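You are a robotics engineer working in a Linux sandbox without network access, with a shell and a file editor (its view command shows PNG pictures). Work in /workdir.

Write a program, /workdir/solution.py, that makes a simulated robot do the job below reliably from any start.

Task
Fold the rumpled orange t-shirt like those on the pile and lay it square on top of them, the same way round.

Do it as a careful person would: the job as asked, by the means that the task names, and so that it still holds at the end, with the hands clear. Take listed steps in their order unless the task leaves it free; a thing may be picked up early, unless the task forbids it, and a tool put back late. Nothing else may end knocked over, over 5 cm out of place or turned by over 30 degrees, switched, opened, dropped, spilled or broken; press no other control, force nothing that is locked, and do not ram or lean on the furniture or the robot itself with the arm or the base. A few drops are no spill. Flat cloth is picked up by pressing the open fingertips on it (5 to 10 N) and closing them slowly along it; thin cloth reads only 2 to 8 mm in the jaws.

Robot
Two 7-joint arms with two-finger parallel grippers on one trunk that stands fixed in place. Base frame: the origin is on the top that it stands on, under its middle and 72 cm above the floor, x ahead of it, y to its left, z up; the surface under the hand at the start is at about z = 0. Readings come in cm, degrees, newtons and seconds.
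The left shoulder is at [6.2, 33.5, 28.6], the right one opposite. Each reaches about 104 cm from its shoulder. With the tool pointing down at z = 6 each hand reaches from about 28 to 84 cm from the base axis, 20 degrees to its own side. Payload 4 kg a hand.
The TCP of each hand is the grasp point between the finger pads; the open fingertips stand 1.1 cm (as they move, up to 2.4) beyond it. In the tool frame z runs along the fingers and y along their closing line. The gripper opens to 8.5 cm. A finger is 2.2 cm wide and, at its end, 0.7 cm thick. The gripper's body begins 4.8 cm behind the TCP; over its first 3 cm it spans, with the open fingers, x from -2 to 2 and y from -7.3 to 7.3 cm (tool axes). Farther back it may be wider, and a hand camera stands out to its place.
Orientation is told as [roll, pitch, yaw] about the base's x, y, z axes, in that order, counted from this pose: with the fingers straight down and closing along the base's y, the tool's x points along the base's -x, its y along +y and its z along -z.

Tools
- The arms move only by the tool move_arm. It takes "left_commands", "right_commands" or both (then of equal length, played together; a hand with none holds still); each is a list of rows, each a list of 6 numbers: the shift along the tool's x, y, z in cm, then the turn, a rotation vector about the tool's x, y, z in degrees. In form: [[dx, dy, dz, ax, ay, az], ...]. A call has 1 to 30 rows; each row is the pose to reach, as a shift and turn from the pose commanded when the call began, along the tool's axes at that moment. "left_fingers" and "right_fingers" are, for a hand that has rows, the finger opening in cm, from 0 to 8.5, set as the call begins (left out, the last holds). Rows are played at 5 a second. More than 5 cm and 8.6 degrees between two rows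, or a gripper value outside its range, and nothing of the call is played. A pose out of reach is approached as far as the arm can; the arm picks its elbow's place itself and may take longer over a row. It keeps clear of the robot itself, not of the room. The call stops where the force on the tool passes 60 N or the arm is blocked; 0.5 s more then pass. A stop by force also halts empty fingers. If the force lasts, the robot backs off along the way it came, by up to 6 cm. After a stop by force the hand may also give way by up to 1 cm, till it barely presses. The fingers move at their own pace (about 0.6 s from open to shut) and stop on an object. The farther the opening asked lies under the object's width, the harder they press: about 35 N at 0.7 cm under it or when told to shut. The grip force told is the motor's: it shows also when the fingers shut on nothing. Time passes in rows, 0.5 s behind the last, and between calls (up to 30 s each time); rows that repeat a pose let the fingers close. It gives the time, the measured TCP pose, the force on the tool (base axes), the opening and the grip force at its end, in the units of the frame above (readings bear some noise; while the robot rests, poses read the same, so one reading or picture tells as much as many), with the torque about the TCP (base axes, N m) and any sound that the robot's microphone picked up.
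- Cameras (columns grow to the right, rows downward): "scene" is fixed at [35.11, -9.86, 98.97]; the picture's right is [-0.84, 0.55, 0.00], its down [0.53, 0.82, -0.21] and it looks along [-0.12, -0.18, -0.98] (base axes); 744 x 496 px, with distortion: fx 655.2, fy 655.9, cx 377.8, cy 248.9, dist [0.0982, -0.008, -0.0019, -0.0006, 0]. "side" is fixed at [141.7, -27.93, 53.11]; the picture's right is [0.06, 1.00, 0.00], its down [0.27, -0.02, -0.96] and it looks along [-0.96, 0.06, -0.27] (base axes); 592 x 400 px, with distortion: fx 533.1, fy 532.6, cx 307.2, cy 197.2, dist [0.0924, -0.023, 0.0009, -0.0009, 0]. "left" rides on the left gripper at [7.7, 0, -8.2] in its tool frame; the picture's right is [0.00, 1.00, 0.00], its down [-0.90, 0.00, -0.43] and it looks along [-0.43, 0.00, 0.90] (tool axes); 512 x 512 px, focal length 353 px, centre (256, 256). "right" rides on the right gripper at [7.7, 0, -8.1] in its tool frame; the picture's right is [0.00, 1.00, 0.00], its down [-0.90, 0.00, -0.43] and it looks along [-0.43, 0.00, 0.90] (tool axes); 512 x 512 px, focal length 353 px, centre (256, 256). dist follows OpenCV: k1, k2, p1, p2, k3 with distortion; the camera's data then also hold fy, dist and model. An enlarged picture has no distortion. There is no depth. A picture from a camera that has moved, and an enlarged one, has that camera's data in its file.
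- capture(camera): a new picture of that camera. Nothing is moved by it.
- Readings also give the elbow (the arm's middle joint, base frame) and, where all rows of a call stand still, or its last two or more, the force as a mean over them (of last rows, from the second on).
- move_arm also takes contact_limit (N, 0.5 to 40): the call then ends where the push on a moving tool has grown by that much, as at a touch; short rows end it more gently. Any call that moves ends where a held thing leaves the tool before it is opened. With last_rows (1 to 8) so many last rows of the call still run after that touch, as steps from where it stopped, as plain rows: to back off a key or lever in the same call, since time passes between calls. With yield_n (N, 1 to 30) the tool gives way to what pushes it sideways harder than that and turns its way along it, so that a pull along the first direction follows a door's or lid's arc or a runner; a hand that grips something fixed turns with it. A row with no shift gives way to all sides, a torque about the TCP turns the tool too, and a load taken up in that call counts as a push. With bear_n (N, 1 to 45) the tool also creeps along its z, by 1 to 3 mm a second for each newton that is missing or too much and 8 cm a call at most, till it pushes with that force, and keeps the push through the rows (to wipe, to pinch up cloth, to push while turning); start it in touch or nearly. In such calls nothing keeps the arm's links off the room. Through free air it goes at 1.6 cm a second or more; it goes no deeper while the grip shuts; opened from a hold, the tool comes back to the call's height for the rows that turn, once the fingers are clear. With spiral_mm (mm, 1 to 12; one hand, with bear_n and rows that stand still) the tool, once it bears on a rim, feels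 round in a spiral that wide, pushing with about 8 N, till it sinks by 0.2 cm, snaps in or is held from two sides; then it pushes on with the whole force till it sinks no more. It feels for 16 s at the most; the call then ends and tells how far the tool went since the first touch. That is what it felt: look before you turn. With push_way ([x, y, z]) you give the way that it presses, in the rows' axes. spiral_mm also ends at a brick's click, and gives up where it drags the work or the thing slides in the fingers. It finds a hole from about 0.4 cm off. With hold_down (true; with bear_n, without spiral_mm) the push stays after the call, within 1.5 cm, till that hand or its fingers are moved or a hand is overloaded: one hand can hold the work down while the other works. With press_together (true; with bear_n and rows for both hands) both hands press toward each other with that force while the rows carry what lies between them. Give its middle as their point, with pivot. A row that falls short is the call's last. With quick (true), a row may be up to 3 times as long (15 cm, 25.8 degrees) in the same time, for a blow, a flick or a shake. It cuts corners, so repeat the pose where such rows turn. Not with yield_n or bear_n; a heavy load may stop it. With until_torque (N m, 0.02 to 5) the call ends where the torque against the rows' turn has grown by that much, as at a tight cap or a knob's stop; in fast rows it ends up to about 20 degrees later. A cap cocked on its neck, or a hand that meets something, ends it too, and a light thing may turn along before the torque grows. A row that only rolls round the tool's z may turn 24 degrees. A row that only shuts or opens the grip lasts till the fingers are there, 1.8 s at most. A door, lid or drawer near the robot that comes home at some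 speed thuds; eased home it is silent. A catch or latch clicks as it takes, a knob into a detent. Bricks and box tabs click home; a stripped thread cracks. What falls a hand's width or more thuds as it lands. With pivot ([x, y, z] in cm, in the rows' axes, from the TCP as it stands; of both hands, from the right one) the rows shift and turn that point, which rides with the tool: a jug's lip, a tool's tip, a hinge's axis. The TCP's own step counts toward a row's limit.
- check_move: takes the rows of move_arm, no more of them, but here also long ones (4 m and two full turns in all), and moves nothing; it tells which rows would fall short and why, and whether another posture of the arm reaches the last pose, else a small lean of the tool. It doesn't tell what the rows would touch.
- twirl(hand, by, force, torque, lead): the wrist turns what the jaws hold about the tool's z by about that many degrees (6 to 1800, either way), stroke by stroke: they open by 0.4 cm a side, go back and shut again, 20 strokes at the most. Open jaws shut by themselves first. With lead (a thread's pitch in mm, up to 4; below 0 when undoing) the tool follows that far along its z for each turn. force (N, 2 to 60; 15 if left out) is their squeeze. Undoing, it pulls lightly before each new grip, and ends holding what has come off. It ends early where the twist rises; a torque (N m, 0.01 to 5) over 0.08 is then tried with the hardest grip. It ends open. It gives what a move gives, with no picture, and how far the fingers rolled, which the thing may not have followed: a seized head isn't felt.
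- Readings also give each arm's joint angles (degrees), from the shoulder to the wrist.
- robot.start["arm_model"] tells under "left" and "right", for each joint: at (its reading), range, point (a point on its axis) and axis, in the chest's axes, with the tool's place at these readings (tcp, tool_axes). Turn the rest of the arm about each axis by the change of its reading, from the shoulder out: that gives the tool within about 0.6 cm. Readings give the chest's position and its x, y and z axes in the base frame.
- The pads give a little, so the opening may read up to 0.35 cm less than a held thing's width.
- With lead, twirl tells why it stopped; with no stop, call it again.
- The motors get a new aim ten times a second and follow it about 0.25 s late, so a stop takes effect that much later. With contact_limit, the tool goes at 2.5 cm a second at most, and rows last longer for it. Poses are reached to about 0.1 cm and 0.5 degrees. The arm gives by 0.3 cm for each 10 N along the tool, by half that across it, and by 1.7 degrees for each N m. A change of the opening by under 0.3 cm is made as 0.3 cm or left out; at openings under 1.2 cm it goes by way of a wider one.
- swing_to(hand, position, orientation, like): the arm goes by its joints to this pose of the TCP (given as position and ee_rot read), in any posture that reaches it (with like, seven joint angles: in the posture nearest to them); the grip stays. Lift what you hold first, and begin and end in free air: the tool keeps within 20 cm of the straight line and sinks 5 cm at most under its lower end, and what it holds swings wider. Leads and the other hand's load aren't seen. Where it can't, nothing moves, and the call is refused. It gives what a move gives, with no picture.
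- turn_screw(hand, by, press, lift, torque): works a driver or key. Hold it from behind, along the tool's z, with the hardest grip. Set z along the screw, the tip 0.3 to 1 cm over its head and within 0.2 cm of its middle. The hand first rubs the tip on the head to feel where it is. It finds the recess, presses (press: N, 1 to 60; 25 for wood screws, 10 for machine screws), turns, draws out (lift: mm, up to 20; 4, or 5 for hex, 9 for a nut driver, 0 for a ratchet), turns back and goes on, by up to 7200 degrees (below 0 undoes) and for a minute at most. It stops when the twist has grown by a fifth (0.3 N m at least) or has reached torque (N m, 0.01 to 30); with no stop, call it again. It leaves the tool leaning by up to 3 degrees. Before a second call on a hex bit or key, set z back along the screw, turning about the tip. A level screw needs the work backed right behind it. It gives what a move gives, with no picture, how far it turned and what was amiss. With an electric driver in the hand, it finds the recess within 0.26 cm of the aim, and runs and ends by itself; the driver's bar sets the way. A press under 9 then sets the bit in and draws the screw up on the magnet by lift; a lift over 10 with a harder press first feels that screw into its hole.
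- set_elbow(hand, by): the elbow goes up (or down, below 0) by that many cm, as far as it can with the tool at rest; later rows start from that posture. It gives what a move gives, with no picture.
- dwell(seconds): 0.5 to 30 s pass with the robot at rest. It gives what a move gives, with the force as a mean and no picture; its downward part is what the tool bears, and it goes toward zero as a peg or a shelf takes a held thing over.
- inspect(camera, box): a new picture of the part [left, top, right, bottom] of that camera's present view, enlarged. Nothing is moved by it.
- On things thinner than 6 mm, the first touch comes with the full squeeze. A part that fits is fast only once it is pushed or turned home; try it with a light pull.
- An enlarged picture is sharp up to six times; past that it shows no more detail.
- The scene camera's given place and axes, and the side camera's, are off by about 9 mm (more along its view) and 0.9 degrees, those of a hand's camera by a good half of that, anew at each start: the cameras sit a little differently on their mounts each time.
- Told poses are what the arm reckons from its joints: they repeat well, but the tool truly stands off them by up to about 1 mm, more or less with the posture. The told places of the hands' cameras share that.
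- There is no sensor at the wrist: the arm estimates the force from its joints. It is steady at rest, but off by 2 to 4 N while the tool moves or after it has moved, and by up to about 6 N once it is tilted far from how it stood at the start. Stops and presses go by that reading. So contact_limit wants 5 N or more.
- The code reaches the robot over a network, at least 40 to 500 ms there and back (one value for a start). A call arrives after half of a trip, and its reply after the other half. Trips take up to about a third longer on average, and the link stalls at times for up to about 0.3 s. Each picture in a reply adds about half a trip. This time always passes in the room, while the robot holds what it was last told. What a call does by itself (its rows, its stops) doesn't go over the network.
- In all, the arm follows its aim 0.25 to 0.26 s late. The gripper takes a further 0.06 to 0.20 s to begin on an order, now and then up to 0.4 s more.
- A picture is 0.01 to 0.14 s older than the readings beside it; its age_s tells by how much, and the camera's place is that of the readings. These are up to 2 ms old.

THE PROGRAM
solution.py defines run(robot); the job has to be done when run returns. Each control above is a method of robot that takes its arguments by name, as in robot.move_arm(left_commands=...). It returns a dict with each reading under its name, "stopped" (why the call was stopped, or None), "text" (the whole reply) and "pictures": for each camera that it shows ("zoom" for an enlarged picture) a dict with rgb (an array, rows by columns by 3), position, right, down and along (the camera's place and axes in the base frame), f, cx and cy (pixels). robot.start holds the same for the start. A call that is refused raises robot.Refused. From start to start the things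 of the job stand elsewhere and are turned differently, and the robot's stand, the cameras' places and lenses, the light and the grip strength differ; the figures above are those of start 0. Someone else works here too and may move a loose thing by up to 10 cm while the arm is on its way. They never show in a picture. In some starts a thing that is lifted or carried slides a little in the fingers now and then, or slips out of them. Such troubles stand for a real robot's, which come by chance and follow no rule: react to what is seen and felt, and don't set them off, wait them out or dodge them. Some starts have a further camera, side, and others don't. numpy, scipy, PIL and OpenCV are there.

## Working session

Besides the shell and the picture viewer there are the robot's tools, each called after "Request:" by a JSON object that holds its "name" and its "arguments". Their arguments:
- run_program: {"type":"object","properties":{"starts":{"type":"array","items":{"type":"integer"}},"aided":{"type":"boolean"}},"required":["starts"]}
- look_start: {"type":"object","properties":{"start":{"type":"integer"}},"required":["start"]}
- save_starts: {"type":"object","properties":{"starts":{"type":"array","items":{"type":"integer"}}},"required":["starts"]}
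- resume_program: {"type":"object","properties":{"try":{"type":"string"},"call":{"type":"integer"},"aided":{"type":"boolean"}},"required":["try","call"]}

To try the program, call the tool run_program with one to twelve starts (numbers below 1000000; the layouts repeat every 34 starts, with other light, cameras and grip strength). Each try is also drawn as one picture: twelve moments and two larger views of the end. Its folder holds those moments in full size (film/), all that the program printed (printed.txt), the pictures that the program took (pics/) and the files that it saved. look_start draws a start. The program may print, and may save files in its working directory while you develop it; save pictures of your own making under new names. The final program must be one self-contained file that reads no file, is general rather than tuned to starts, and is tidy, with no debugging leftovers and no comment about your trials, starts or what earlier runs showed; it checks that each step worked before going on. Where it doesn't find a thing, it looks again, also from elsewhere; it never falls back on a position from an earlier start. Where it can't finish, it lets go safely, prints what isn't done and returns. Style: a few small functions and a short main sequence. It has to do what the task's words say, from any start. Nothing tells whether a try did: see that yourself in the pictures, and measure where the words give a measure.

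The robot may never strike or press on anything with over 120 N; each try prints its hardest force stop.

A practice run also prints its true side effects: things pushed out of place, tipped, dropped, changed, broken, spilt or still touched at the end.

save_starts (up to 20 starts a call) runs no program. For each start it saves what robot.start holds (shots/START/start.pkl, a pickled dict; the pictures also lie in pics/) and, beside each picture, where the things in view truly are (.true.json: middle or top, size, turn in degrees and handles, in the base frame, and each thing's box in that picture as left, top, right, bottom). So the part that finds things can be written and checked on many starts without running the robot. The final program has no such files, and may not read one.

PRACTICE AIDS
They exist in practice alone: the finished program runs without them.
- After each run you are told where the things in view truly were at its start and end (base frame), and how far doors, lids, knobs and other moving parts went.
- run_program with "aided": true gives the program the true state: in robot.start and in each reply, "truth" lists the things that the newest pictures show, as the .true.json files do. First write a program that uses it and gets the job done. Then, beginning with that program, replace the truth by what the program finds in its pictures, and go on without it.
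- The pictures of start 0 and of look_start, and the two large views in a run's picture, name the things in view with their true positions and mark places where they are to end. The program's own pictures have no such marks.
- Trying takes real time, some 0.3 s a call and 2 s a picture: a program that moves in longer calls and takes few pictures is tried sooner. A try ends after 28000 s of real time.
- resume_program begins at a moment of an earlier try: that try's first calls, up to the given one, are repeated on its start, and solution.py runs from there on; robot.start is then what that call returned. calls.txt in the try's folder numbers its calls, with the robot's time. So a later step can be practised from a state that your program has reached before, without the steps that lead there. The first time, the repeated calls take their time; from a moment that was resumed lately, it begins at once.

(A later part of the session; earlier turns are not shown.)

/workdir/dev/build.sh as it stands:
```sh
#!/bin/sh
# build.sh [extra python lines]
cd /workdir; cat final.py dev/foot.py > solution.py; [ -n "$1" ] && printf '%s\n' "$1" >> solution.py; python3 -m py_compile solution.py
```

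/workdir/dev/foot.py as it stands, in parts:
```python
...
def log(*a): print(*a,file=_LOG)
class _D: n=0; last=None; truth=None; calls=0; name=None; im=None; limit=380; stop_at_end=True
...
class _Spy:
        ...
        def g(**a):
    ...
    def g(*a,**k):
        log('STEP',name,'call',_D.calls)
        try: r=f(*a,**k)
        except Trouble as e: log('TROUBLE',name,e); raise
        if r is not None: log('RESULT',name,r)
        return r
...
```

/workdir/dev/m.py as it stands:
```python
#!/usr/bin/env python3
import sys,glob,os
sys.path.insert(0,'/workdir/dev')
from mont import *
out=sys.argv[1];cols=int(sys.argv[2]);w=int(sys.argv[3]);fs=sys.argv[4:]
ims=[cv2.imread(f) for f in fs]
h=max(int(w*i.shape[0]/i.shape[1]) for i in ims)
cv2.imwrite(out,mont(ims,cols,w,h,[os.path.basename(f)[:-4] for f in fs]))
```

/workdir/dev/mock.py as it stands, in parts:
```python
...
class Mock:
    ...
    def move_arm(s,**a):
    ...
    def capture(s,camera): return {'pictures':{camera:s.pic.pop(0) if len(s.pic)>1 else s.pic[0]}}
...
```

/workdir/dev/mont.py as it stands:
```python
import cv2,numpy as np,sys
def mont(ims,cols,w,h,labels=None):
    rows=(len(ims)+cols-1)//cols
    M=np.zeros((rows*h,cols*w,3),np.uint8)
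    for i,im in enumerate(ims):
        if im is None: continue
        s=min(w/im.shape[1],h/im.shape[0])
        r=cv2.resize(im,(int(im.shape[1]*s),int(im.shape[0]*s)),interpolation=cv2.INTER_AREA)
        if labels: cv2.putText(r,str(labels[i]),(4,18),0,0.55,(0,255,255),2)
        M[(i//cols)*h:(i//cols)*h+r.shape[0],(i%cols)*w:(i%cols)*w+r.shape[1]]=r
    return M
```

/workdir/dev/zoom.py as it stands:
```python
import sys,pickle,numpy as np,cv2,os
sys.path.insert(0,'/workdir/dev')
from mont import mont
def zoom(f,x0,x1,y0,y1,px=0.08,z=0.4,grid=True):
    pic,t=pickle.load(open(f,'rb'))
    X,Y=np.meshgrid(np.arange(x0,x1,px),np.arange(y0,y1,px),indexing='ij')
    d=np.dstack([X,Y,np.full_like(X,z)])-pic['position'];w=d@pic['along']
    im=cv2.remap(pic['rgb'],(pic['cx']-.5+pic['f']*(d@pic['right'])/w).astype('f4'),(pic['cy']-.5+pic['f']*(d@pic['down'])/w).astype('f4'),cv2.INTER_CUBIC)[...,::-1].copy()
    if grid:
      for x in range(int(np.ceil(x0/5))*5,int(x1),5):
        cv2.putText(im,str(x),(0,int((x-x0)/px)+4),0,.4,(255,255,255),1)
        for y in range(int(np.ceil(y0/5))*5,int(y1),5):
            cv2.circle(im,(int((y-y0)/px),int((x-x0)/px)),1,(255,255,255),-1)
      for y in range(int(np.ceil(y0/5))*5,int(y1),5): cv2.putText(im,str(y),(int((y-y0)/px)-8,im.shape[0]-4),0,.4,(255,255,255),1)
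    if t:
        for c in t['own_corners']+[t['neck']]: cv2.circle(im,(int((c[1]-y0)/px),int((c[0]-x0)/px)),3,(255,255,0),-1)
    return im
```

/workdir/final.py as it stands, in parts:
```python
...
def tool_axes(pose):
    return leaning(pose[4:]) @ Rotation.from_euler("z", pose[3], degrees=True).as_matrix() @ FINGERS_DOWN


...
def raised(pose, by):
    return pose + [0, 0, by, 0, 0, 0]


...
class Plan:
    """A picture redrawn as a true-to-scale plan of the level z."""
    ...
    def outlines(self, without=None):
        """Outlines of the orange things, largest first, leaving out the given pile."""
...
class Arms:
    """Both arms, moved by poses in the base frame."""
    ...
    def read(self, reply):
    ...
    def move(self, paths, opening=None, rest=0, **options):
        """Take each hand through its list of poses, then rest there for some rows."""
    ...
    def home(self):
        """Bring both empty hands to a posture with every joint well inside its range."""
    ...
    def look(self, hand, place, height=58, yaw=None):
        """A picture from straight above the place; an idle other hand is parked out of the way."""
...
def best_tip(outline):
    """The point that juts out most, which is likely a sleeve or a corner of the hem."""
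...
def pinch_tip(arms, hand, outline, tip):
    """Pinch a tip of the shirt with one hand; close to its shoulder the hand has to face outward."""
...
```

View /workdir/dev/v.png

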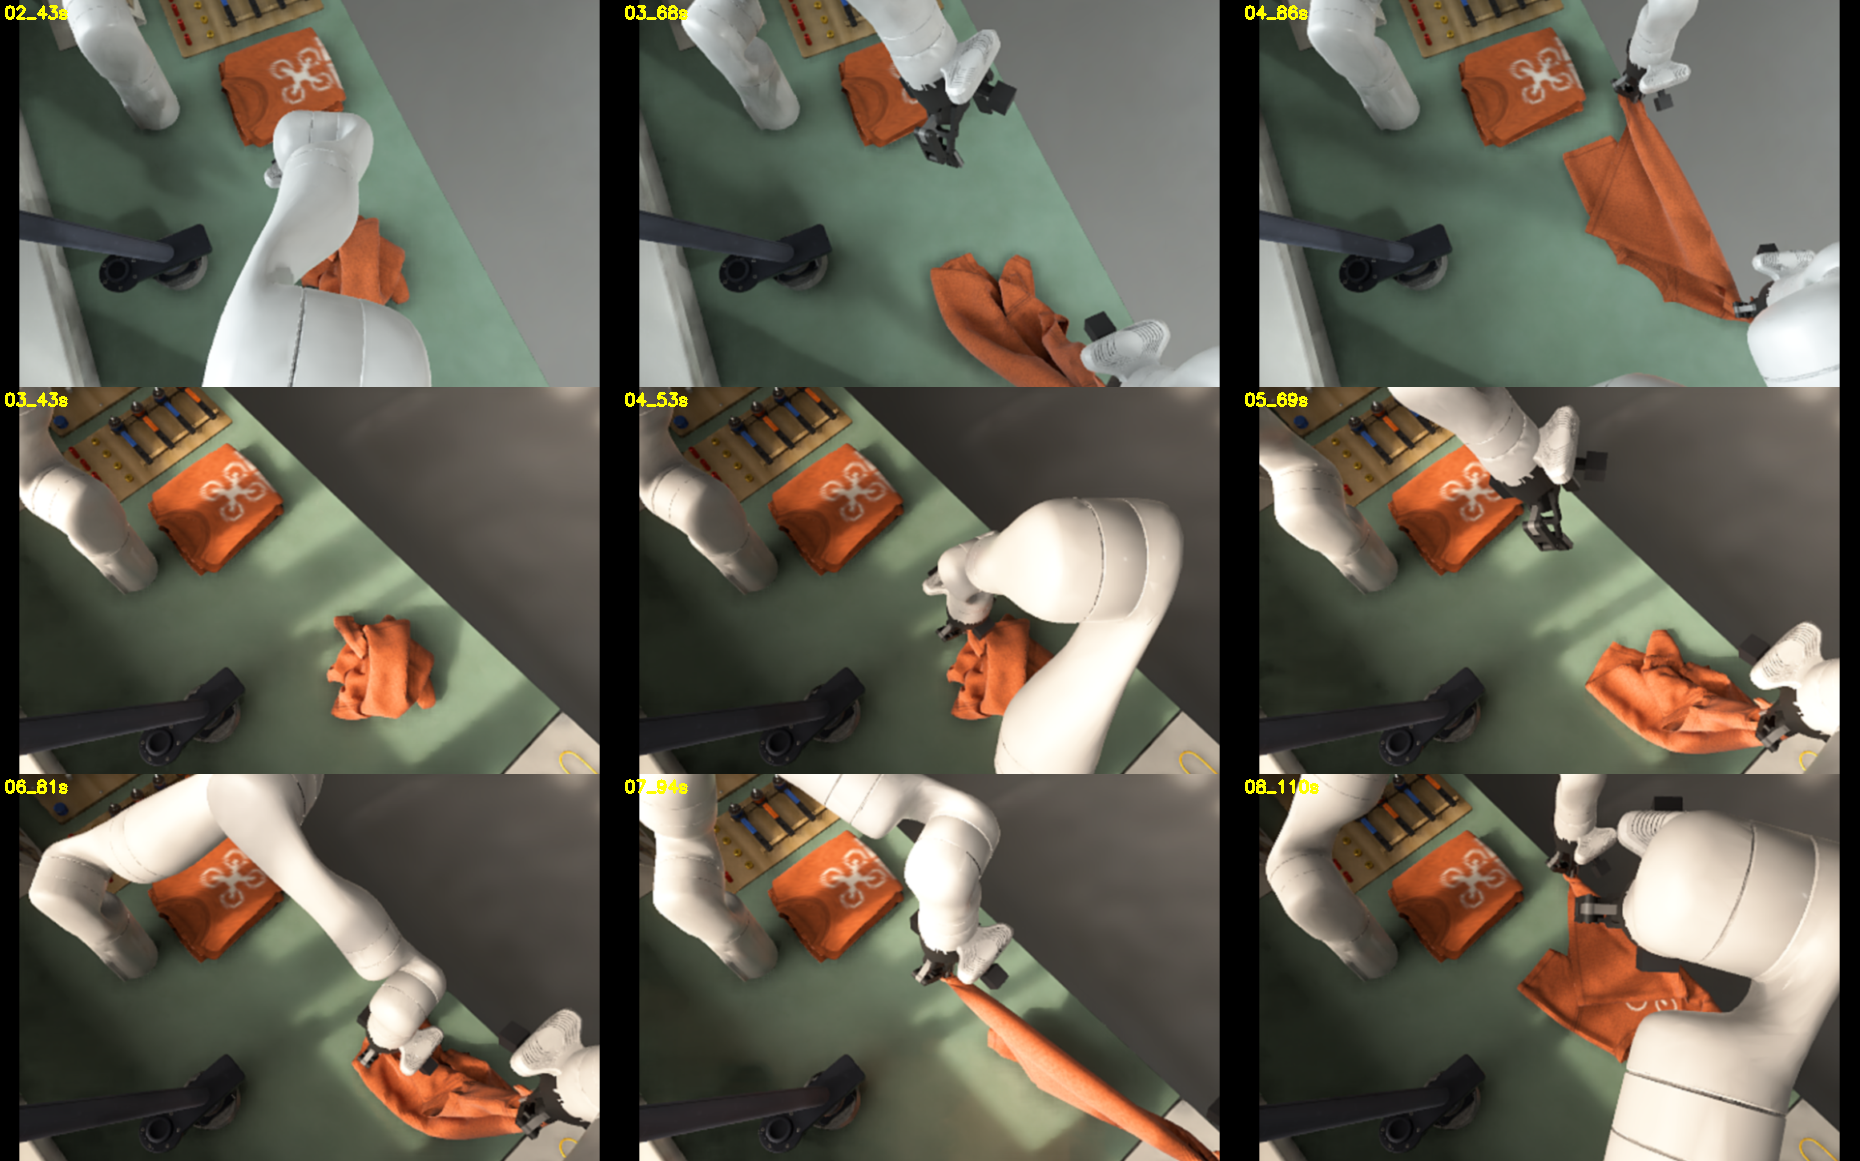

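```bash
cd /workdir && python3 dev/m.py dev/v.png 3 620 runs/019_start16/film/09*.png runs/019_start16/film/1*.png runs/019_start1/film/0[7-9]*.png; ls shots | wc -l; python3 - <<'E'
import glob,json,collections
c=collections.defaultdict(list)
for s in range(34):
    f=glob.glob(f'/workdir/shots/{s}/pics/*scene*.true.json')
    if not f: continue
    t=json.load(open(f[0])); t=t if isinstance(t,list) else t.get('things',t)
    p=[x for x in t if x['name'].startswith('folded')]
    if p:
        q=max(p,key=lambda x:x['centre'][2])['centre']; c[(round(q[0]+21),round(q[1]))].append(s)
    else: c['?'].append(s)
for k,v in sorted(c.items(),key=str): print(k,v)
E
```

```text
34
? [1, 2, 4, 5, 6, 7, 8, 10, 11, 12, 13, 15, 16, 19, 21, 23, 24, 25, 29, 30, 31, 32, 33]
(53, 17) [20, 26, 28]
(58, 22) [9, 17, 18, 27]
(58, 32) [0, 3, 14, 22]
```

View /workdir/dev/v.png

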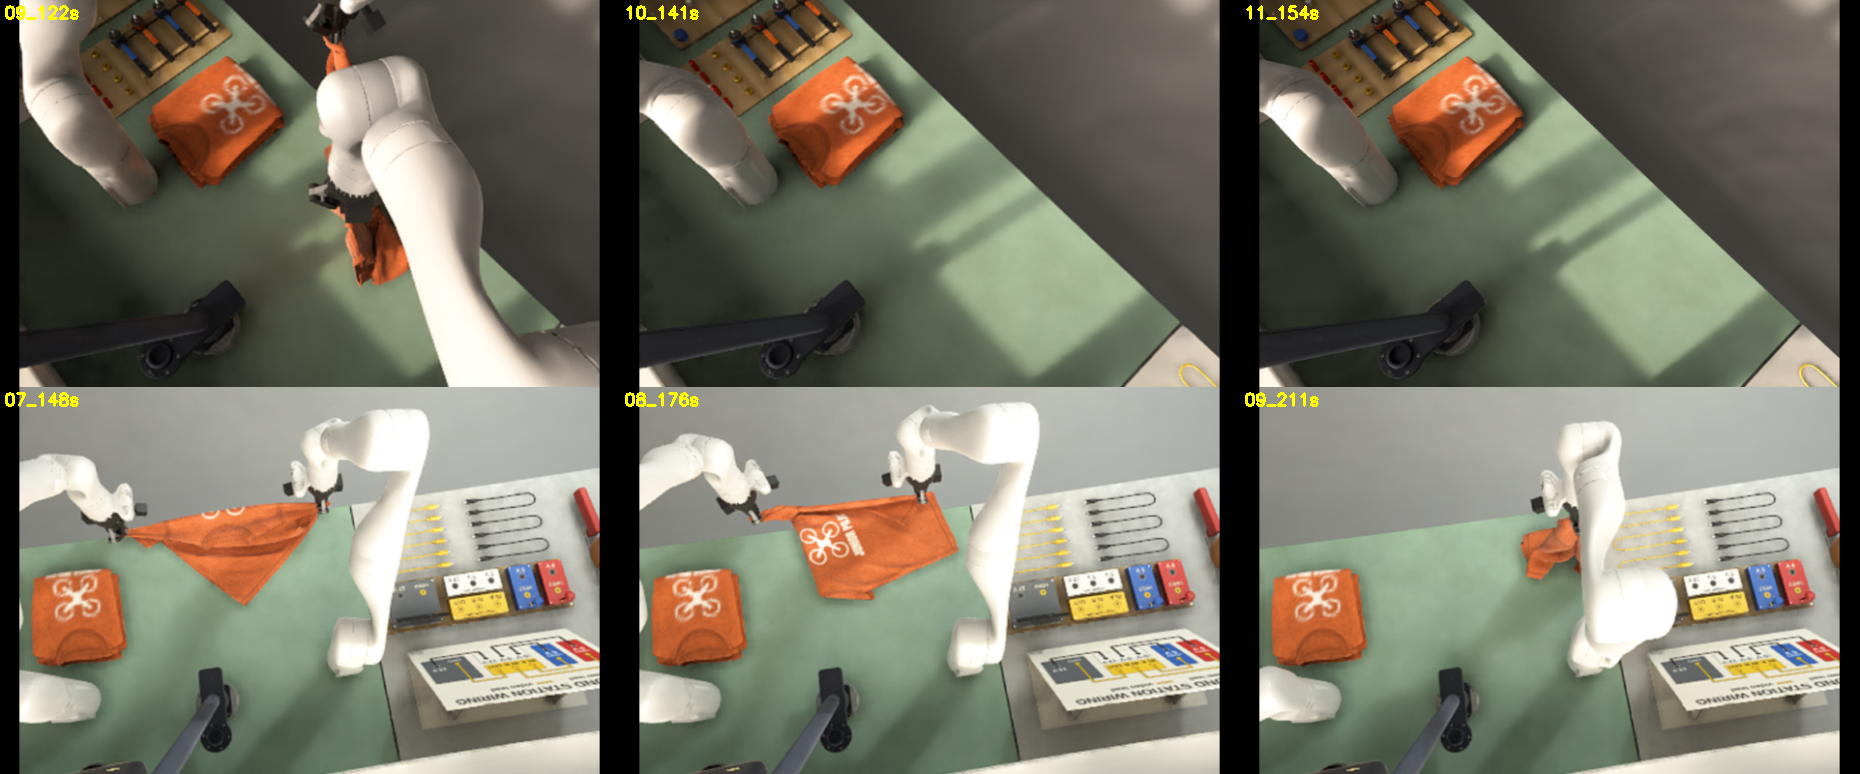

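```bash
cd /workdir && python3 - <<'E'
import glob,json,collections
c=collections.defaultdict(list)
for s in range(34):
    p=[];h=None
    for f in glob.glob(f'/workdir/shots/{s}/pics/*.true.json'):
        t=json.load(open(f)); t=t if isinstance(t,list) else t.get('things',t)
        p+=[x for x in t if x['name'].startswith('folded')]
        h=h or next((x['centre'] for x in t if x['name']=='orange t-shirt'),None)
    if p:
        q=max(p,key=lambda x:x['centre'][2])['centre']; c[(round(q[0]+21),round(q[1]))].append((s,h and [round(v) for v in h[:2]]))
    else: c['?'].append((s,h and [round(v) for v in h[:2]]))
for k,v in sorted(c.items(),key=str): print(k,v)
import pickle
st=pickle.load(open('/workdir/shots/0/start.pkl','rb'))
print([j['range'] for j in st['arm_model']['left']['joints']] if 'joints' in st['arm_model']['left'] else st['arm_model']['left'])
E
```

```text
? [(1, [21, -14]), (2, [29, -15]), (4, [26, -16]), (5, [30, -14]), (6, [31, -19]), (7, [25, -7]), (8, [16, -8]), (10, [31, -16]), (11, [24, -21]), (12, [23, -15]), (13, [37, -16]), (15, [21, -8]), (16, [28, -15]), (19, [25, -14]), (21, [27, -7]), (23, [30, -10]), (24, [33, -7]), (25, [26, -17]), (29, [21, -14]), (30, [29, -8]), (31, [29, -16]), (32, [31, -20]), (33, [29, -7])]
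(53, 17) [(20, [25, -30]), (26, [23, -30]), (28, [27, -23])]
(58, 22) [(9, [30, -25]), (17, [32, -20]), (18, [30, -27]), (27, [37, -19])]
(58, 32) [(0, [26, -15]), (3, [27, -14]), (14, [33, -15]), (22, [35, -14])]
{'at': [23.06, 39.59, -22.38, 50.81, 14.05, 91.73, 139.77], 'range': [[-175.0, 175.0], [-126.0, 126.0], [-175.0, 175.0], [2.0, 145.0], [-175.0, 175.0], [-117.0, 117.0], [-175.0, 175.0]], 'point': [[6.0, 33.0, -12.83], [6.21, 33.49, 0.0], [18.8, 28.83, 16.21], [30.73, 23.11, 32.58], [46.23, 9.18, 33.36], [54.3, 2.33, 33.68], [54.29, 2.32, 16.94]], 'axis': [[0.0, 0.0, -1.0], [0.3917, 0.9201, 0.0], [0.5864, -0.2496, 0.7706], [0.6322, 0.7358, -0.2427], [0.7631, -0.6456, 0.0301], [0.6459, 0.7634, -0.0001], [-0.0001, 0.0, -1.0]], 'slides': [False, False, False, False, False, False, False], 'tcp': [54.29, 2.32, 2.73], 'tool_axes': [[-1.0, 0.0, 0.0001], [0.0, 1.0, 0.0], [-0.0001, 0.0, -1.0]]}
```

```bash
cd /workdir && cat dev/z.py | head -30; python3 dev/z.py dev/v.png 3 0.05 12 42 -28 2 1 runs/019_start5/v06.pkl runs/019_start16/v06.pkl runs/019_start1/v07.pkl runs/019_start0/v07.pkl runs/014_start5/v06.pkl runs/014_start16/v06.pkl
```

```text
#!/usr/bin/env python3
import sys; sys.path.insert(0,'/workdir/dev')
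from zoom import *
# z.py out cols px x0 x1 y0 y1 z files
out=sys.argv[1];cols=int(sys.argv[2]);px,x0,x1,y0,y1,z=map(float,sys.argv[3:9]);fs=sys.argv[9:]
ims=[zoom(f,x0,x1,y0,y1,px,z) for f in fs]
cv2.imwrite(out,mont(ims,cols,ims[0].shape[1],ims[0].shape[0],[f.replace('runs/','').replace('start','s')[:-4] for f in fs]))
```

View /workdir/dev/v.png

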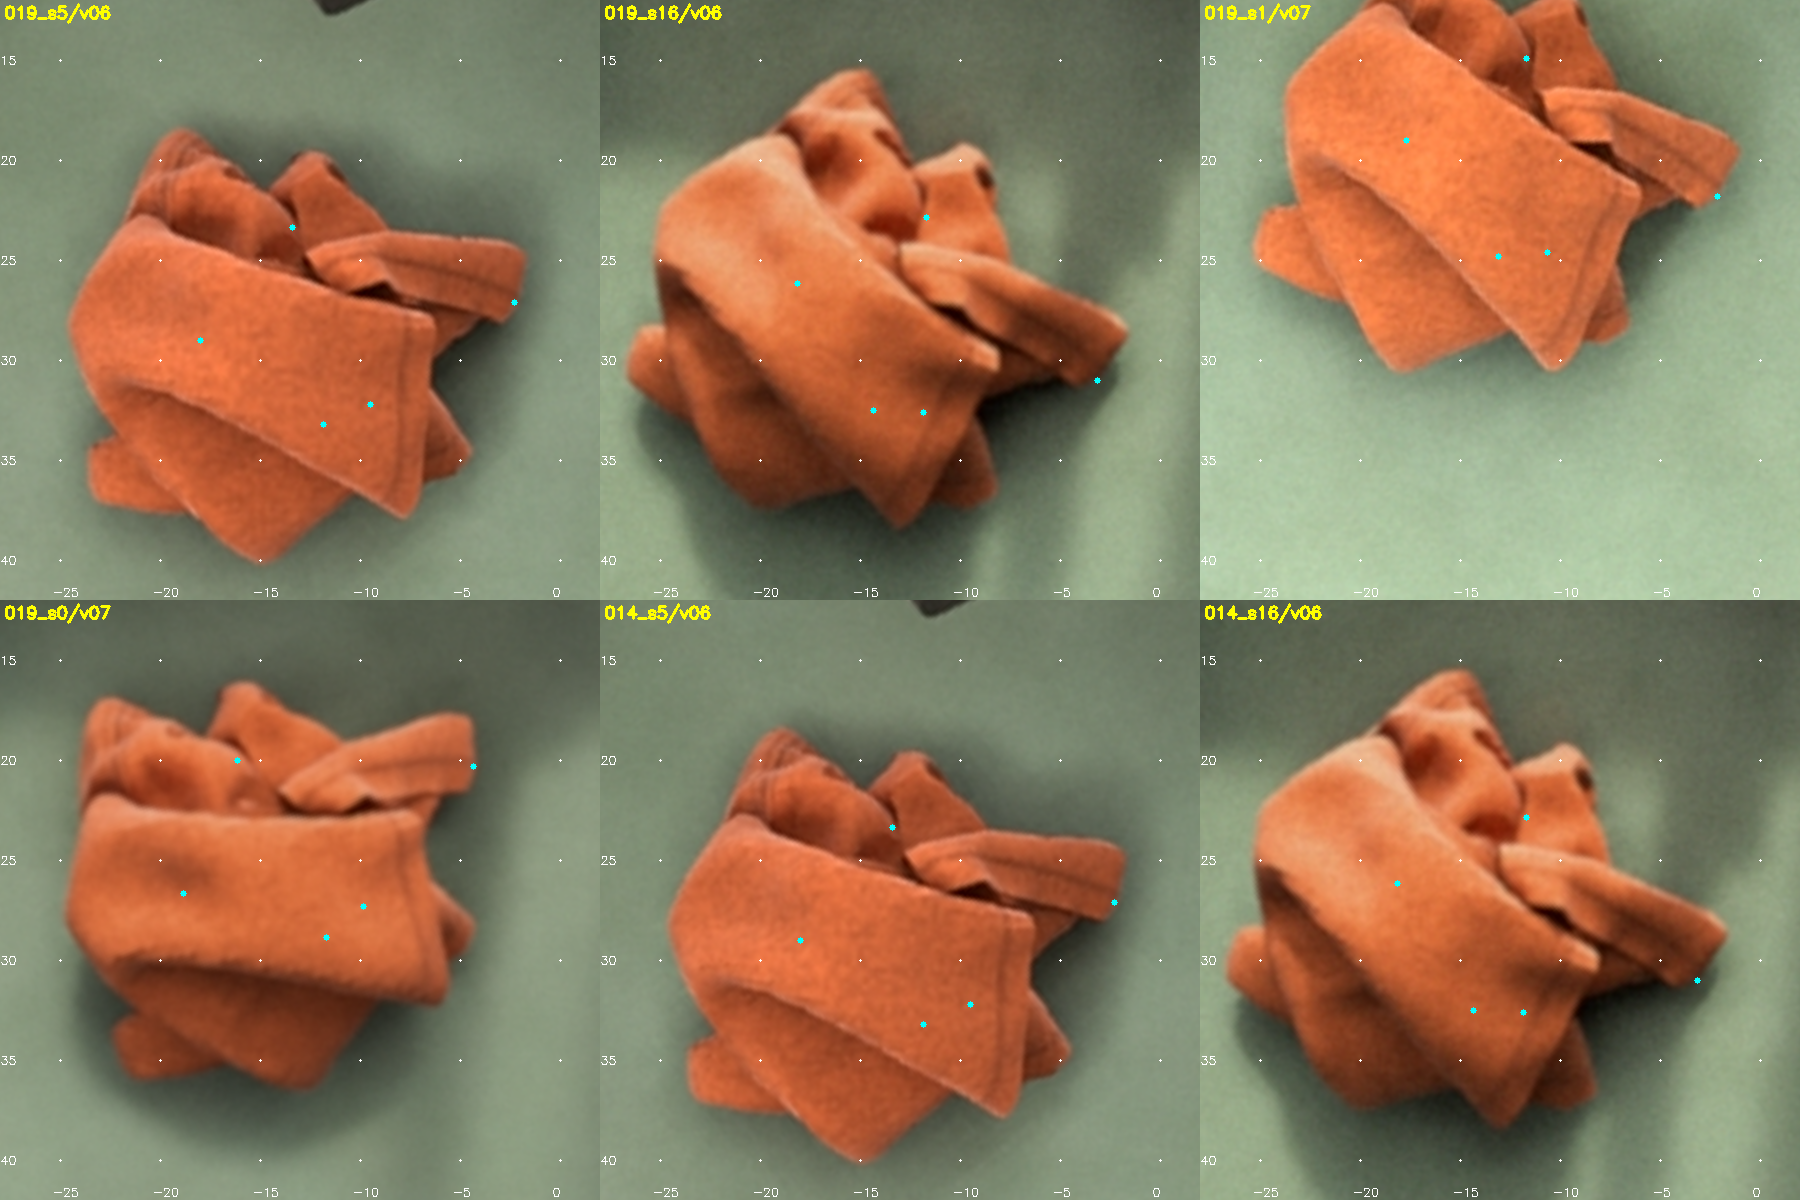

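```bash
cd /workdir && cat > dev/x1.py <<'E'
def side_shot(arms, tag):
    arms.robot.dwell(seconds=0.6)
    pic = arms.robot.capture(camera='left')['pictures']['left']
    cv2.imwrite('side_%s.png' % tag, pic['rgb'][..., ::-1]); t = _D.truth
    log('HANG', tag, t and (t['own_corners'], t['neck'], t['lies_open']), arms.reply['right_width'])
def quick(arms, hand, shifts):
    axes = tool_axes(arms.pose[hand])
    arms.read(arms.robot.move_arm(**{hand + '_commands': [np.r_[np.array(s, float) @ axes, 0, 0, 0].tolist() for s in shifts]}, quick=True))
def _run(robot):
    arms = Arms(robot); arms.home()
    plan = Plan(arms.look('left', np.array([30., -12.])))
    outline = min(plan.outlines(), key=lambda o: o[:, 1].mean())
    plan = Plan(arms.look('left', np.maximum(outline.mean(0), [28, -35])))
    outline = min(plan.outlines(), key=lambda o: o[:, 1].mean())
    pinch_tip(arms, 'right', outline, best_tip(outline))
    arms.move({'left': [[45, 42, 45, 90, 0, -45], [40, 38, 55, 90, 0, -80]]})
    arms.move({'right': [raised(arms.pose['right'], 20), [36, -15, 64, 250]]}, rest=3)
    side_shot(arms, 'a')
    quick(arms, 'right', [[0, 0, z] for z in (-6, 8, 8, -6, -6, 8, 8, -6, -6, 8, 8, 0, 0)])
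    side_shot(arms, 'b')
    quick(arms, 'right', [[0, y, 0] for y in (-7, 7, 7, -7, -7, 7, 7, -7, -7, 7, 7, 0, 0)])
    side_shot(arms, 'c')
    quick(arms, 'right', [[0, 0, z] for z in (8, 8, -6, -20, -6, 8, 8, -6, -20, -6, 8, 0, 0)])
    side_shot(arms, 'd')
E
dev/build.sh "$(cat dev/x1.py)"
```

```text
(no output)
```

Request:
{"name": "run_program", "arguments": {"starts": [0,1,5,9,16,20], "aided": true}}

```text
start 0: the program ran to its end; ended at 75 s after 26 calls; force stops 0; side effects: club tee is still touched; picture: runs/020_start0/film.png
truly, at the start (base frame, cm): orange t-shirt middle [26.2, -14.8, 3.3], its own corners (two of the hem, then the upper outer ends) [[27.3, -9.8, 3.5], [28.9, -11.7, 0.1], [26.7, -18.8, 0.1], [20.3, -4.3, 1.1]], the middle of its top edge [20.0, -16.1, 0.2], 17% lying open; folded orange t-shirt middle [37.0, 32.3, 3.1], turned 91.0 degrees
truly, at the end (base frame, cm): orange t-shirt middle [35.1, -11.7, 41.0], its own corners (two of the hem, then the upper outer ends) [[37.8, -12.3, 32.6], [29.5, -15.1, 16.4], [35.7, -8.9, 20.1], [37.0, -8.2, 66.4]], the middle of its top edge [41.0, -4.7, 46.2], 11% lying open

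start 1: the program ran to its end; ended at 64 s after 25 calls; force stops 0; side effects: club tee is still touched; picture: runs/020_start1/film.png
truly, at the start (base frame, cm): orange t-shirt middle [20.8, -14.1, 3.3], its own corners (two of the hem, then the upper outer ends) [[24.6, -10.6, 3.5], [24.8, -13.1, 0.1], [19.0, -17.7, 0.1], [21.8, -2.1, 1.1]], the middle of its top edge [14.9, -11.7, 0.2], 17% lying open
truly, at the end (base frame, cm): orange t-shirt middle [35.4, -10.9, 40.3], its own corners (two of the hem, then the upper outer ends) [[34.0, -11.9, 30.4], [32.8, -7.0, 15.1], [36.8, -11.2, 20.2], [36.2, -7.8, 68.4]], the middle of its top edge [35.4, -3.7, 45.6], 10% lying open

start 5: the program ran to its end; ended at 62 s after 26 calls; force stops 0; side effects: club tee is still touched; picture: runs/020_start5/film.png
truly, at the start (base frame, cm): orange t-shirt middle [29.7, -14.0, 3.3], its own corners (two of the hem, then the upper outer ends) [[32.2, -9.5, 3.5], [33.2, -11.8, 0.1], [29.0, -18.0, 0.1], [27.1, -2.3, 1.1]], the middle of its top edge [23.4, -13.4, 0.2], 18% lying open
truly, at the end (base frame, cm): orange t-shirt middle [35.1, -11.6, 41.1], its own corners (two of the hem, then the upper outer ends) [[37.5, -11.4, 32.9], [30.7, -16.3, 16.7], [35.7, -10.6, 20.1], [36.9, -8.4, 66.3]], the middle of its top edge [39.9, -4.2, 46.0], 11% lying open

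start 9: the program ran to its end; ended at 75 s after 26 calls; force stops 0; side effects: club tee is still touched; picture: runs/020_start9/film.png
truly, at the start (base frame, cm): orange t-shirt middle [29.5, -25.1, 3.3], its own corners (two of the hem, then the upper outer ends) [[31.9, -20.5, 3.5], [33.0, -22.8, 0.1], [29.0, -29.1, 0.1], [26.6, -13.4, 1.1]], the middle of its top edge [23.2, -24.7, 0.2], 17% lying open; folded orange t-shirt middle [37.0, 22.3, 3.1], turned 91.0 degrees
truly, at the end (base frame, cm): orange t-shirt middle [35.7, -11.5, 41.6], its own corners (two of the hem, then the upper outer ends) [[36.4, -9.4, 32.7], [30.4, -5.6, 16.8], [40.4, -13.2, 21.3], [37.3, -7.3, 66.4]], the middle of its top edge [34.8, -3.8, 46.5], 11% lying open

start 16: the program ran to its end; ended at 69 s after 25 calls; force stops 0; side effects: club tee is still touched; picture: runs/020_start16/film.png
truly, at the start (base frame, cm): orange t-shirt middle [28.4, -14.8, 3.3], its own corners (two of the hem, then the upper outer ends) [[32.6, -11.8, 3.5], [32.5, -14.3, 0.1], [26.2, -18.1, 0.1], [31.0, -3.1, 1.1]], the middle of its top edge [22.9, -11.7, 0.2], 18% lying open
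truly, at the end (base frame, cm): orange t-shirt middle [34.7, -11.0, 41.1], its own corners (two of the hem, then the upper outer ends) [[35.5, -19.7, 33.6], [31.1, -4.9, 16.4], [39.8, -11.9, 20.4], [36.8, -7.8, 66.5]], the middle of its top edge [38.4, -3.7, 45.6], 11% lying open

start 20: the program ran to its end; ended at 64 s after 25 calls; force stops 0; side effects: club tee is still touched; picture: runs/020_start20/film.png
truly, at the start (base frame, cm): orange t-shirt middle [25.2, -29.5, 3.3], its own corners (two of the hem, then the upper outer ends) [[25.9, -24.5, 3.5], [27.7, -26.3, 0.1], [26.0, -33.5, 0.1], [18.5, -19.5, 1.1]], the middle of its top edge [19.1, -31.3, 0.2], 17% lying open; folded orange t-shirt middle [32.0, 17.3, 3.1], turned 91.0 degrees; folded orange t-shirt middle [31.2, 16.8, 1.0], turned 89.0 degrees
truly, at the end (base frame, cm): orange t-shirt middle [37.1, -8.5, 36.3], its own corners (two of the hem, then the upper outer ends) [[34.8, -8.2, 27.0], [41.1, -11.7, 11.0], [31.9, -5.3, 16.4], [36.3, -8.3, 67.7]], the middle of its top edge [39.9, -1.7, 41.7], 10% lying open
```

```bash
cd /workdir; for s in 0 1 5 9 16 20; do echo == $s; grep -E "^(HANG|PINCH)" runs/020_start$s/log.txt | cut -c1-190; done; tail -12 runs/020_start5/log.txt | cut -c1-150;  python3 dev/m.py dev/v.png 8 236 $(for s in 0 1 5 9 16 20; do echo runs/020_start$s/side_?.png; done)
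```

```text
== 0
PINCH {'right': ([19.7, -6.4], -48, 0.48)} span 79.4
HANG a ([[37.3, -16.4, 28.9], [31.9, -22.8, 12.9], [33.8, -14.1, 16.6], [37.1, -14.1, 62.7]], [40.0, -10.5, 42.4], 0.11) 0.48
HANG b ([[37.7, -17.6, 32.6], [29.9, -21.3, 16.5], [35.2, -14.1, 20.2], [37.1, -14.0, 66.4]], [40.7, -10.6, 46.3], 0.11) 0.48
HANG c ([[37.8, -13.2, 32.4], [29.2, -15.9, 16.4], [35.9, -9.9, 19.9], [37.0, -8.2, 66.2]], [40.9, -4.8, 46.0], 0.11) 0.48
HANG d ([[37.7, -12.4, 32.5], [29.3, -15.0, 16.4], [35.7, -8.9, 20.1], [37.0, -8.2, 66.4]], [40.9, -4.6, 46.2], 0.11) 0.48
== 1
PINCH {'right': ([20.5, -3.0], -78, 0.44)} span 76.0
HANG a ([[34.1, -19.3, 26.9], [32.3, -14.2, 11.4], [37.5, -18.0, 16.6], [36.2, -13.6, 64.8]], [35.0, -10.1, 41.8], 0.11) 0.4
HANG b ([[34.1, -19.7, 30.4], [33.3, -14.6, 15.0], [37.7, -19.1, 20.3], [36.3, -13.6, 68.4]], [35.8, -10.2, 45.3], 0.11) 0.4
HANG c ([[34.7, -12.2, 30.2], [34.0, -7.3, 14.8], [38.3, -11.3, 20.1], [36.2, -7.8, 68.3]], [35.2, -4.0, 45.3], 0.1) 0.4
HANG d ([[33.7, -12.3, 30.4], [32.4, -7.7, 15.0], [36.7, -11.7, 20.2], [36.2, -7.8, 68.4]], [35.5, -3.8, 45.6], 0.11) 0.4
== 5
PINCH {'right': ([25.7, -4.1], -58, 0.38)} span 76.8
HANG a ([[37.9, -17.6, 29.3], [32.4, -23.1, 13.3], [35.7, -16.2, 16.6], [36.8, -14.2, 62.6]], [39.1, -9.4, 42.4], 0.11) 0.35
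HANG b ([[37.6, -17.7, 33.0], [31.6, -22.6, 16.8], [35.4, -16.2, 20.2], [36.8, -14.2, 66.3]], [39.4, -9.6, 46.1], 0.11) 0.35
HANG c ([[37.8, -10.0, 32.8], [31.1, -12.6, 16.3], [35.6, -9.0, 20.0], [36.9, -8.4, 66.1]], [39.2, -3.3, 45.9], 0.1) 0.35
HANG d ([[37.6, -11.6, 32.9], [30.7, -16.5, 16.7], [35.7, -10.8, 20.1], [36.9, -8.4, 66.3]], [39.9, -4.3, 46.0], 0.11) 0.35
== 9
PINCH {'right': ([25.6, -15.6], -62, 0.46)} span 86.8
HANG a ([[36.5, -15.3, 29.3], [31.7, -10.0, 13.7], [39.5, -19.9, 17.9], [37.3, -13.1, 62.9]], [35.8, -9.4, 43.2], 0.11) 0.46
HANG b ([[36.1, -15.2, 32.8], [30.0, -12.0, 17.1], [39.8, -18.8, 21.4], [37.4, -13.2, 66.4]], [34.9, -9.4, 46.8], 0.1) 0.46
HANG c ([[36.2, -8.9, 32.6], [30.1, -4.8, 16.8], [39.9, -12.5, 21.1], [37.3, -7.3, 66.3]], [34.9, -3.5, 46.5], 0.1) 0.46
HANG d ([[36.3, -9.1, 32.7], [30.3, -4.9, 16.9], [40.2, -12.8, 21.3], [37.3, -7.3, 66.4]], [34.8, -3.6, 46.6], 0.11) 0.46
== 16
PINCH {'right': ([29.2, -4.3], -90, 0.39)} span 76.7
HANG a ([[38.6, -24.9, 30.3], [28.7, -13.3, 13.0], [39.2, -16.2, 16.9], [36.8, -13.6, 62.9]], [37.9, -9.4, 42.1], 0.11) 0.39
HANG b ([[35.5, -25.7, 33.8], [31.1, -10.2, 16.6], [39.8, -17.7, 20.5], [36.8, -13.6, 66.6]], [39.0, -9.7, 45.8], 0.12) 0.39
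HANG c ([[36.8, -17.8, 33.1], [32.2, -2.5, 16.6], [41.1, -9.0, 20.4], [36.8, -7.9, 66.4]], [38.4, -2.8, 45.9], 0.11) 0.39
HANG d ([[35.9, -19.4, 33.6], [31.2, -4.3, 16.5], [40.1, -11.3, 20.4], [36.8, -7.8, 66.5]], [38.3, -3.6, 45.7], 0.11) 0.39
== 20
PINCH {'right': ([18.1, -21.3], 224, 0.48)} span 92.6
HANG a ([[34.3, -13.4, 23.5], [39.7, -17.4, 7.6], [31.7, -10.1, 13.0], [36.4, -14.1, 64.1]], [40.3, -7.7, 38.2], 0.1) 0.48
HANG b ([[35.0, -13.6, 26.9], [41.1, -17.3, 11.0], [32.4, -10.7, 16.4], [36.3, -14.1, 67.6]], [40.1, -7.4, 41.8], 0.1) 0.48
HANG c ([[35.3, -7.4, 26.7], [41.3, -9.9, 10.8], [32.7, -4.2, 16.2], [36.3, -8.3, 67.5]], [40.2, -1.1, 41.7], 0.1) 0.48
HANG d ([[34.7, -8.1, 27.0], [41.0, -11.5, 11.0], [31.9, -5.1, 16.4], [36.3, -8.3, 67.7]], [40.0, -1.6, 41.7], 0.1) 0.48
    12 r [25.7 -4.1  3.2] F [0.0, -0.3, -0.5] w 0.38 n 1 t36 r10 [ 43  35 -16 124  24  22  41] 
PINCH {'right': ([25.7, -4.1], -58, 0.38)} span 76.8
    13 l [43.  40.4 49.2] F [0.3, 1.2, -2.3] w 8.51 n 28 t42 r79 [-40  13  14  85 -56 110 137] 
    14 l [40.  38.  54.9] F [-1.5, 0.3, -4.8] w 8.51 n 13 t46 r53 [-50   6  16 120 -82 113 171] 
    15 r [ 36.  -15.1  64. ] F [0.6, -2.9, 0.9] w 0.35 n 19 t50 r65 [ 13  -1 -15  48  -1 107  40] 
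HANG a ([[37.9, -17.6, 29.3], [32.4, -23.1, 13.3], [35.7, -16.2, 16.6], [36.8, -14.2, 62.6]], [39.1, -9.4, 42.4], 0.11) 0.35
    18 r [ 36.1 -15.   67.6] F [-0.4, -1.5, -0.1] w 0.35 n 13 t54 r33 [ 25   4  -6  32   0 118  39] 
HANG b ([[37.6, -17.7, 33.0], [31.6, -22.6, 16.8], [35.4, -16.2, 20.2], [36.8, -14.2, 66.3]], [39.4, -9.6, 46.1], 0.11) 0.35
    21 r [36.1 -9.2 67.4] F [-0.2, -2.8, 0.3] w 0.35 n 13 t58 r23 [ 51   8  15  29   0 117  33] 
HANG c ([[37.8, -10.0, 32.8], [31.1, -12.6, 16.3], [35.6, -9.0, 20.0], [36.9, -8.4, 66.1]], [39.2, -3.3, 45.9], 0.1) 0.35
    24 r [36.1 -9.2 67.6] F [-0.5, -2.2, 0.5] w 0.35 n 13 t60 r6 [ 50   8  15  29   0 117  33] 
HANG d ([[37.6, -11.6, 32.9], [30.7, -16.5, 16.7], [35.7, -10.8, 20.1], [36.9, -8.4, 66.3]], [39.9, -4.3, 46.0], 0.11) 0.35
```

View /workdir/dev/v.png

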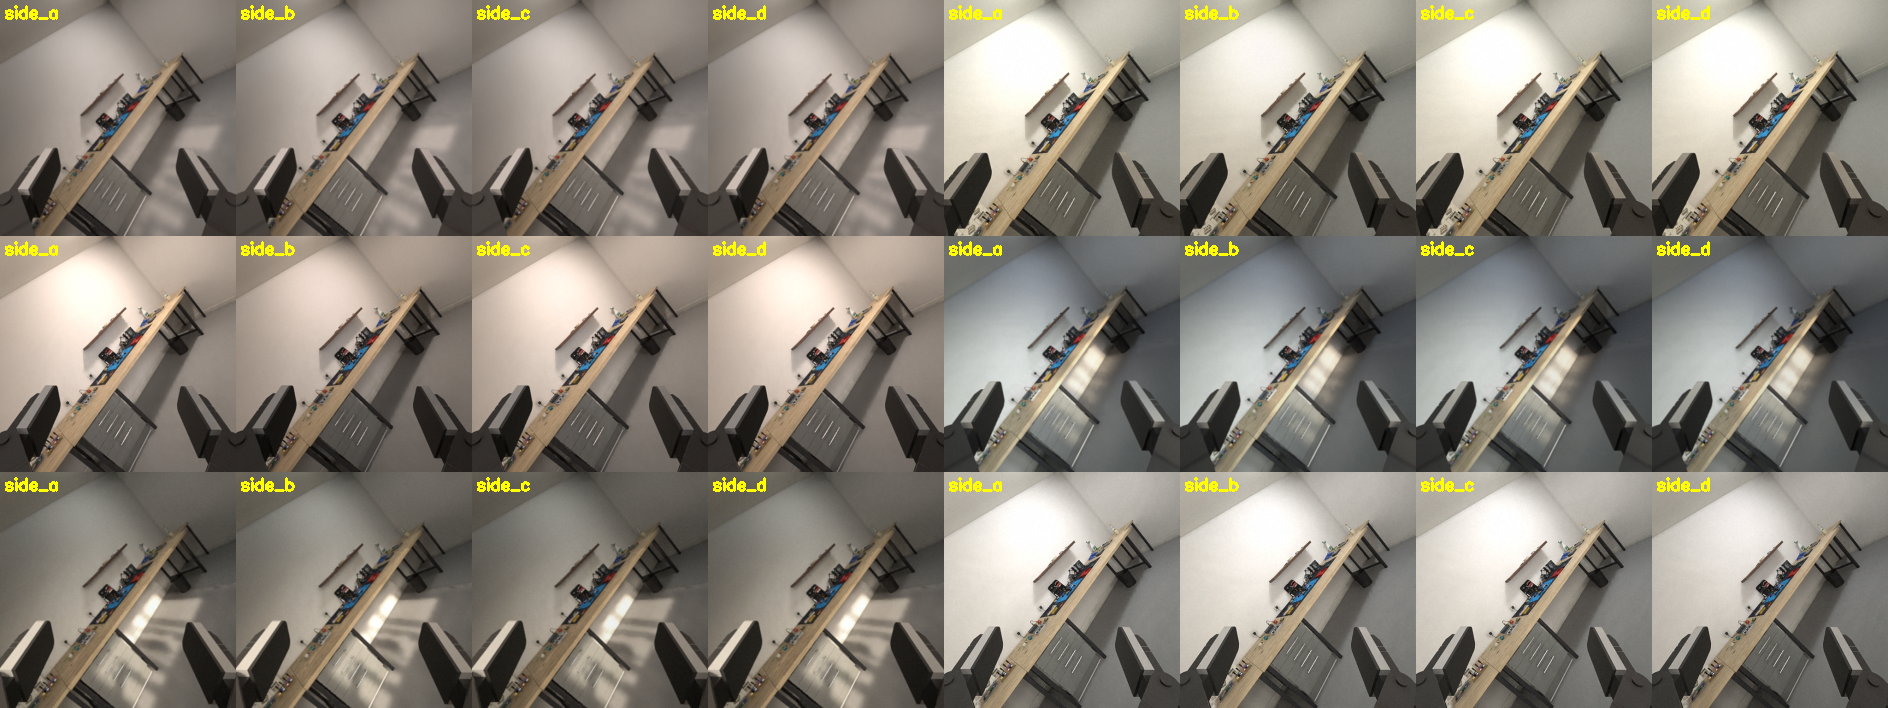

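```bash
cd /workdir
cat dev/zoom.py; cat > dev/g.py <<'E'
#!/usr/bin/env python3
# g.py cols w run_start/vNN ... : montage of annotated plans (crop x 10..66, y -52..36)
import sys,cv2
sys.path.insert(0,'/workdir/dev')
from mont import mont
cols,w=int(sys.argv[1]),int(sys.argv[2]); ims=[];names=[]
for a in sys.argv[3:]:
    r,s,v=a.split(':'); im=cv2.imread(f'/workdir/runs/{int(r):03d}_start{s}/v{int(v):02d}.png'); ims.append(None if im is None else im[75:355,90:530]); names.append(a)
cv2.imwrite('/workdir/dev/v.png',mont(ims,cols,w,int(w*280/440),names))
E
python3 dev/g.py 4 470 19:0:8 19:0:9 19:0:10 19:0:11 19:1:8 19:1:9 19:1:10 19:1:11 19:5:7 19:5:8 19:5:9 19:5:10 19:9:7 19:9:8 19:9:9 19:9:10 19:16:7 19:16:8 19:20:8 19:20:9; grep -E "^LOOK v(09|11)" runs/019_start{0,1}/log.txt | cut -c1-200
```

```text
import sys,pickle,numpy as np,cv2,os
sys.path.insert(0,'/workdir/dev')
from mont import mont
def zoom(f,x0,x1,y0,y1,px=0.08,z=0.4,grid=True):
    pic,t=pickle.load(open(f,'rb'))
    X,Y=np.meshgrid(np.arange(x0,x1,px),np.arange(y0,y1,px),indexing='ij')
    d=np.dstack([X,Y,np.full_like(X,z)])-pic['position'];w=d@pic['along']
    im=cv2.remap(pic['rgb'],(pic['cx']-.5+pic['f']*(d@pic['right'])/w).astype('f4'),(pic['cy']-.5+pic['f']*(d@pic['down'])/w).astype('f4'),cv2.INTER_CUBIC)[...,::-1].copy()
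    if grid:
      for x in range(int(np.ceil(x0/5))*5,int(x1),5):
        cv2.putText(im,str(x),(0,int((x-x0)/px)+4),0,.4,(255,255,255),1)
        for y in range(int(np.ceil(y0/5))*5,int(y1),5):
            cv2.circle(im,(int((y-y0)/px),int((x-x0)/px)),1,(255,255,255),-1)
      for y in range(int(np.ceil(y0/5))*5,int(y1),5): cv2.putText(im,str(y),(int((y-y0)/px)-8,im.shape[0]-4),0,.4,(255,255,255),1)
    if t:
        for c in t['own_corners']+[t['neck']]: cv2.circle(im,(int((c[1]-y0)/px),int((c[0]-x0)/px)),3,(255,255,0),-1)
    return im
runs/019_start0/log.txt:LOOK v09 call 38 right [33.  -2.7] 58 ([[33.8, -1.7, 0.2], [52.6, 22.4, 1.5], [53.4, 21.4, 0.2], [52.5, -31.5, 1.4]], [51.4, -4.7, 0.2], 0.35, 4.2) ([37.0, 32.3, 3.1], 91.0)
runs/019_start0/log.txt:LOOK v11 call 61 right [ 33.  -11.1] 58 ([[59.0, -32.8, 0.0], [36.1, -9.8, 1.2], [52.3, 22.4, 2.1], [26.9, -19.2, 0.1]], [33.5, 8.0, 0.4], 0.59, 3.4) ([37.0, 32.3, 3.1], 91.0)
runs/019_start1/log.txt:LOOK v09 call 39 right [33.  -3.8] 58 ([[26.3, -4.5, 2.4], [39.9, 24.0, 1.7], [24.7, 11.7, 0.2], [51.7, -27.1, -8.4]], [33.4, -15.2, 0.2], 0.51, 3.3) ([27.0, 32.3, 3.1], 91.0)
runs/019_start1/log.txt:LOOK v11 call 61 right [33.  -6.8] 58 ([[48.7, -27.5, -0.7], [23.2, -8.0, 0.4], [48.2, 22.2, 1.5], [52.7, -30.0, -1.6]], [40.7, -4.4, 2.1], 0.43, 3.6) ([27.0, 32.3, 3.1], 91.0)
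```

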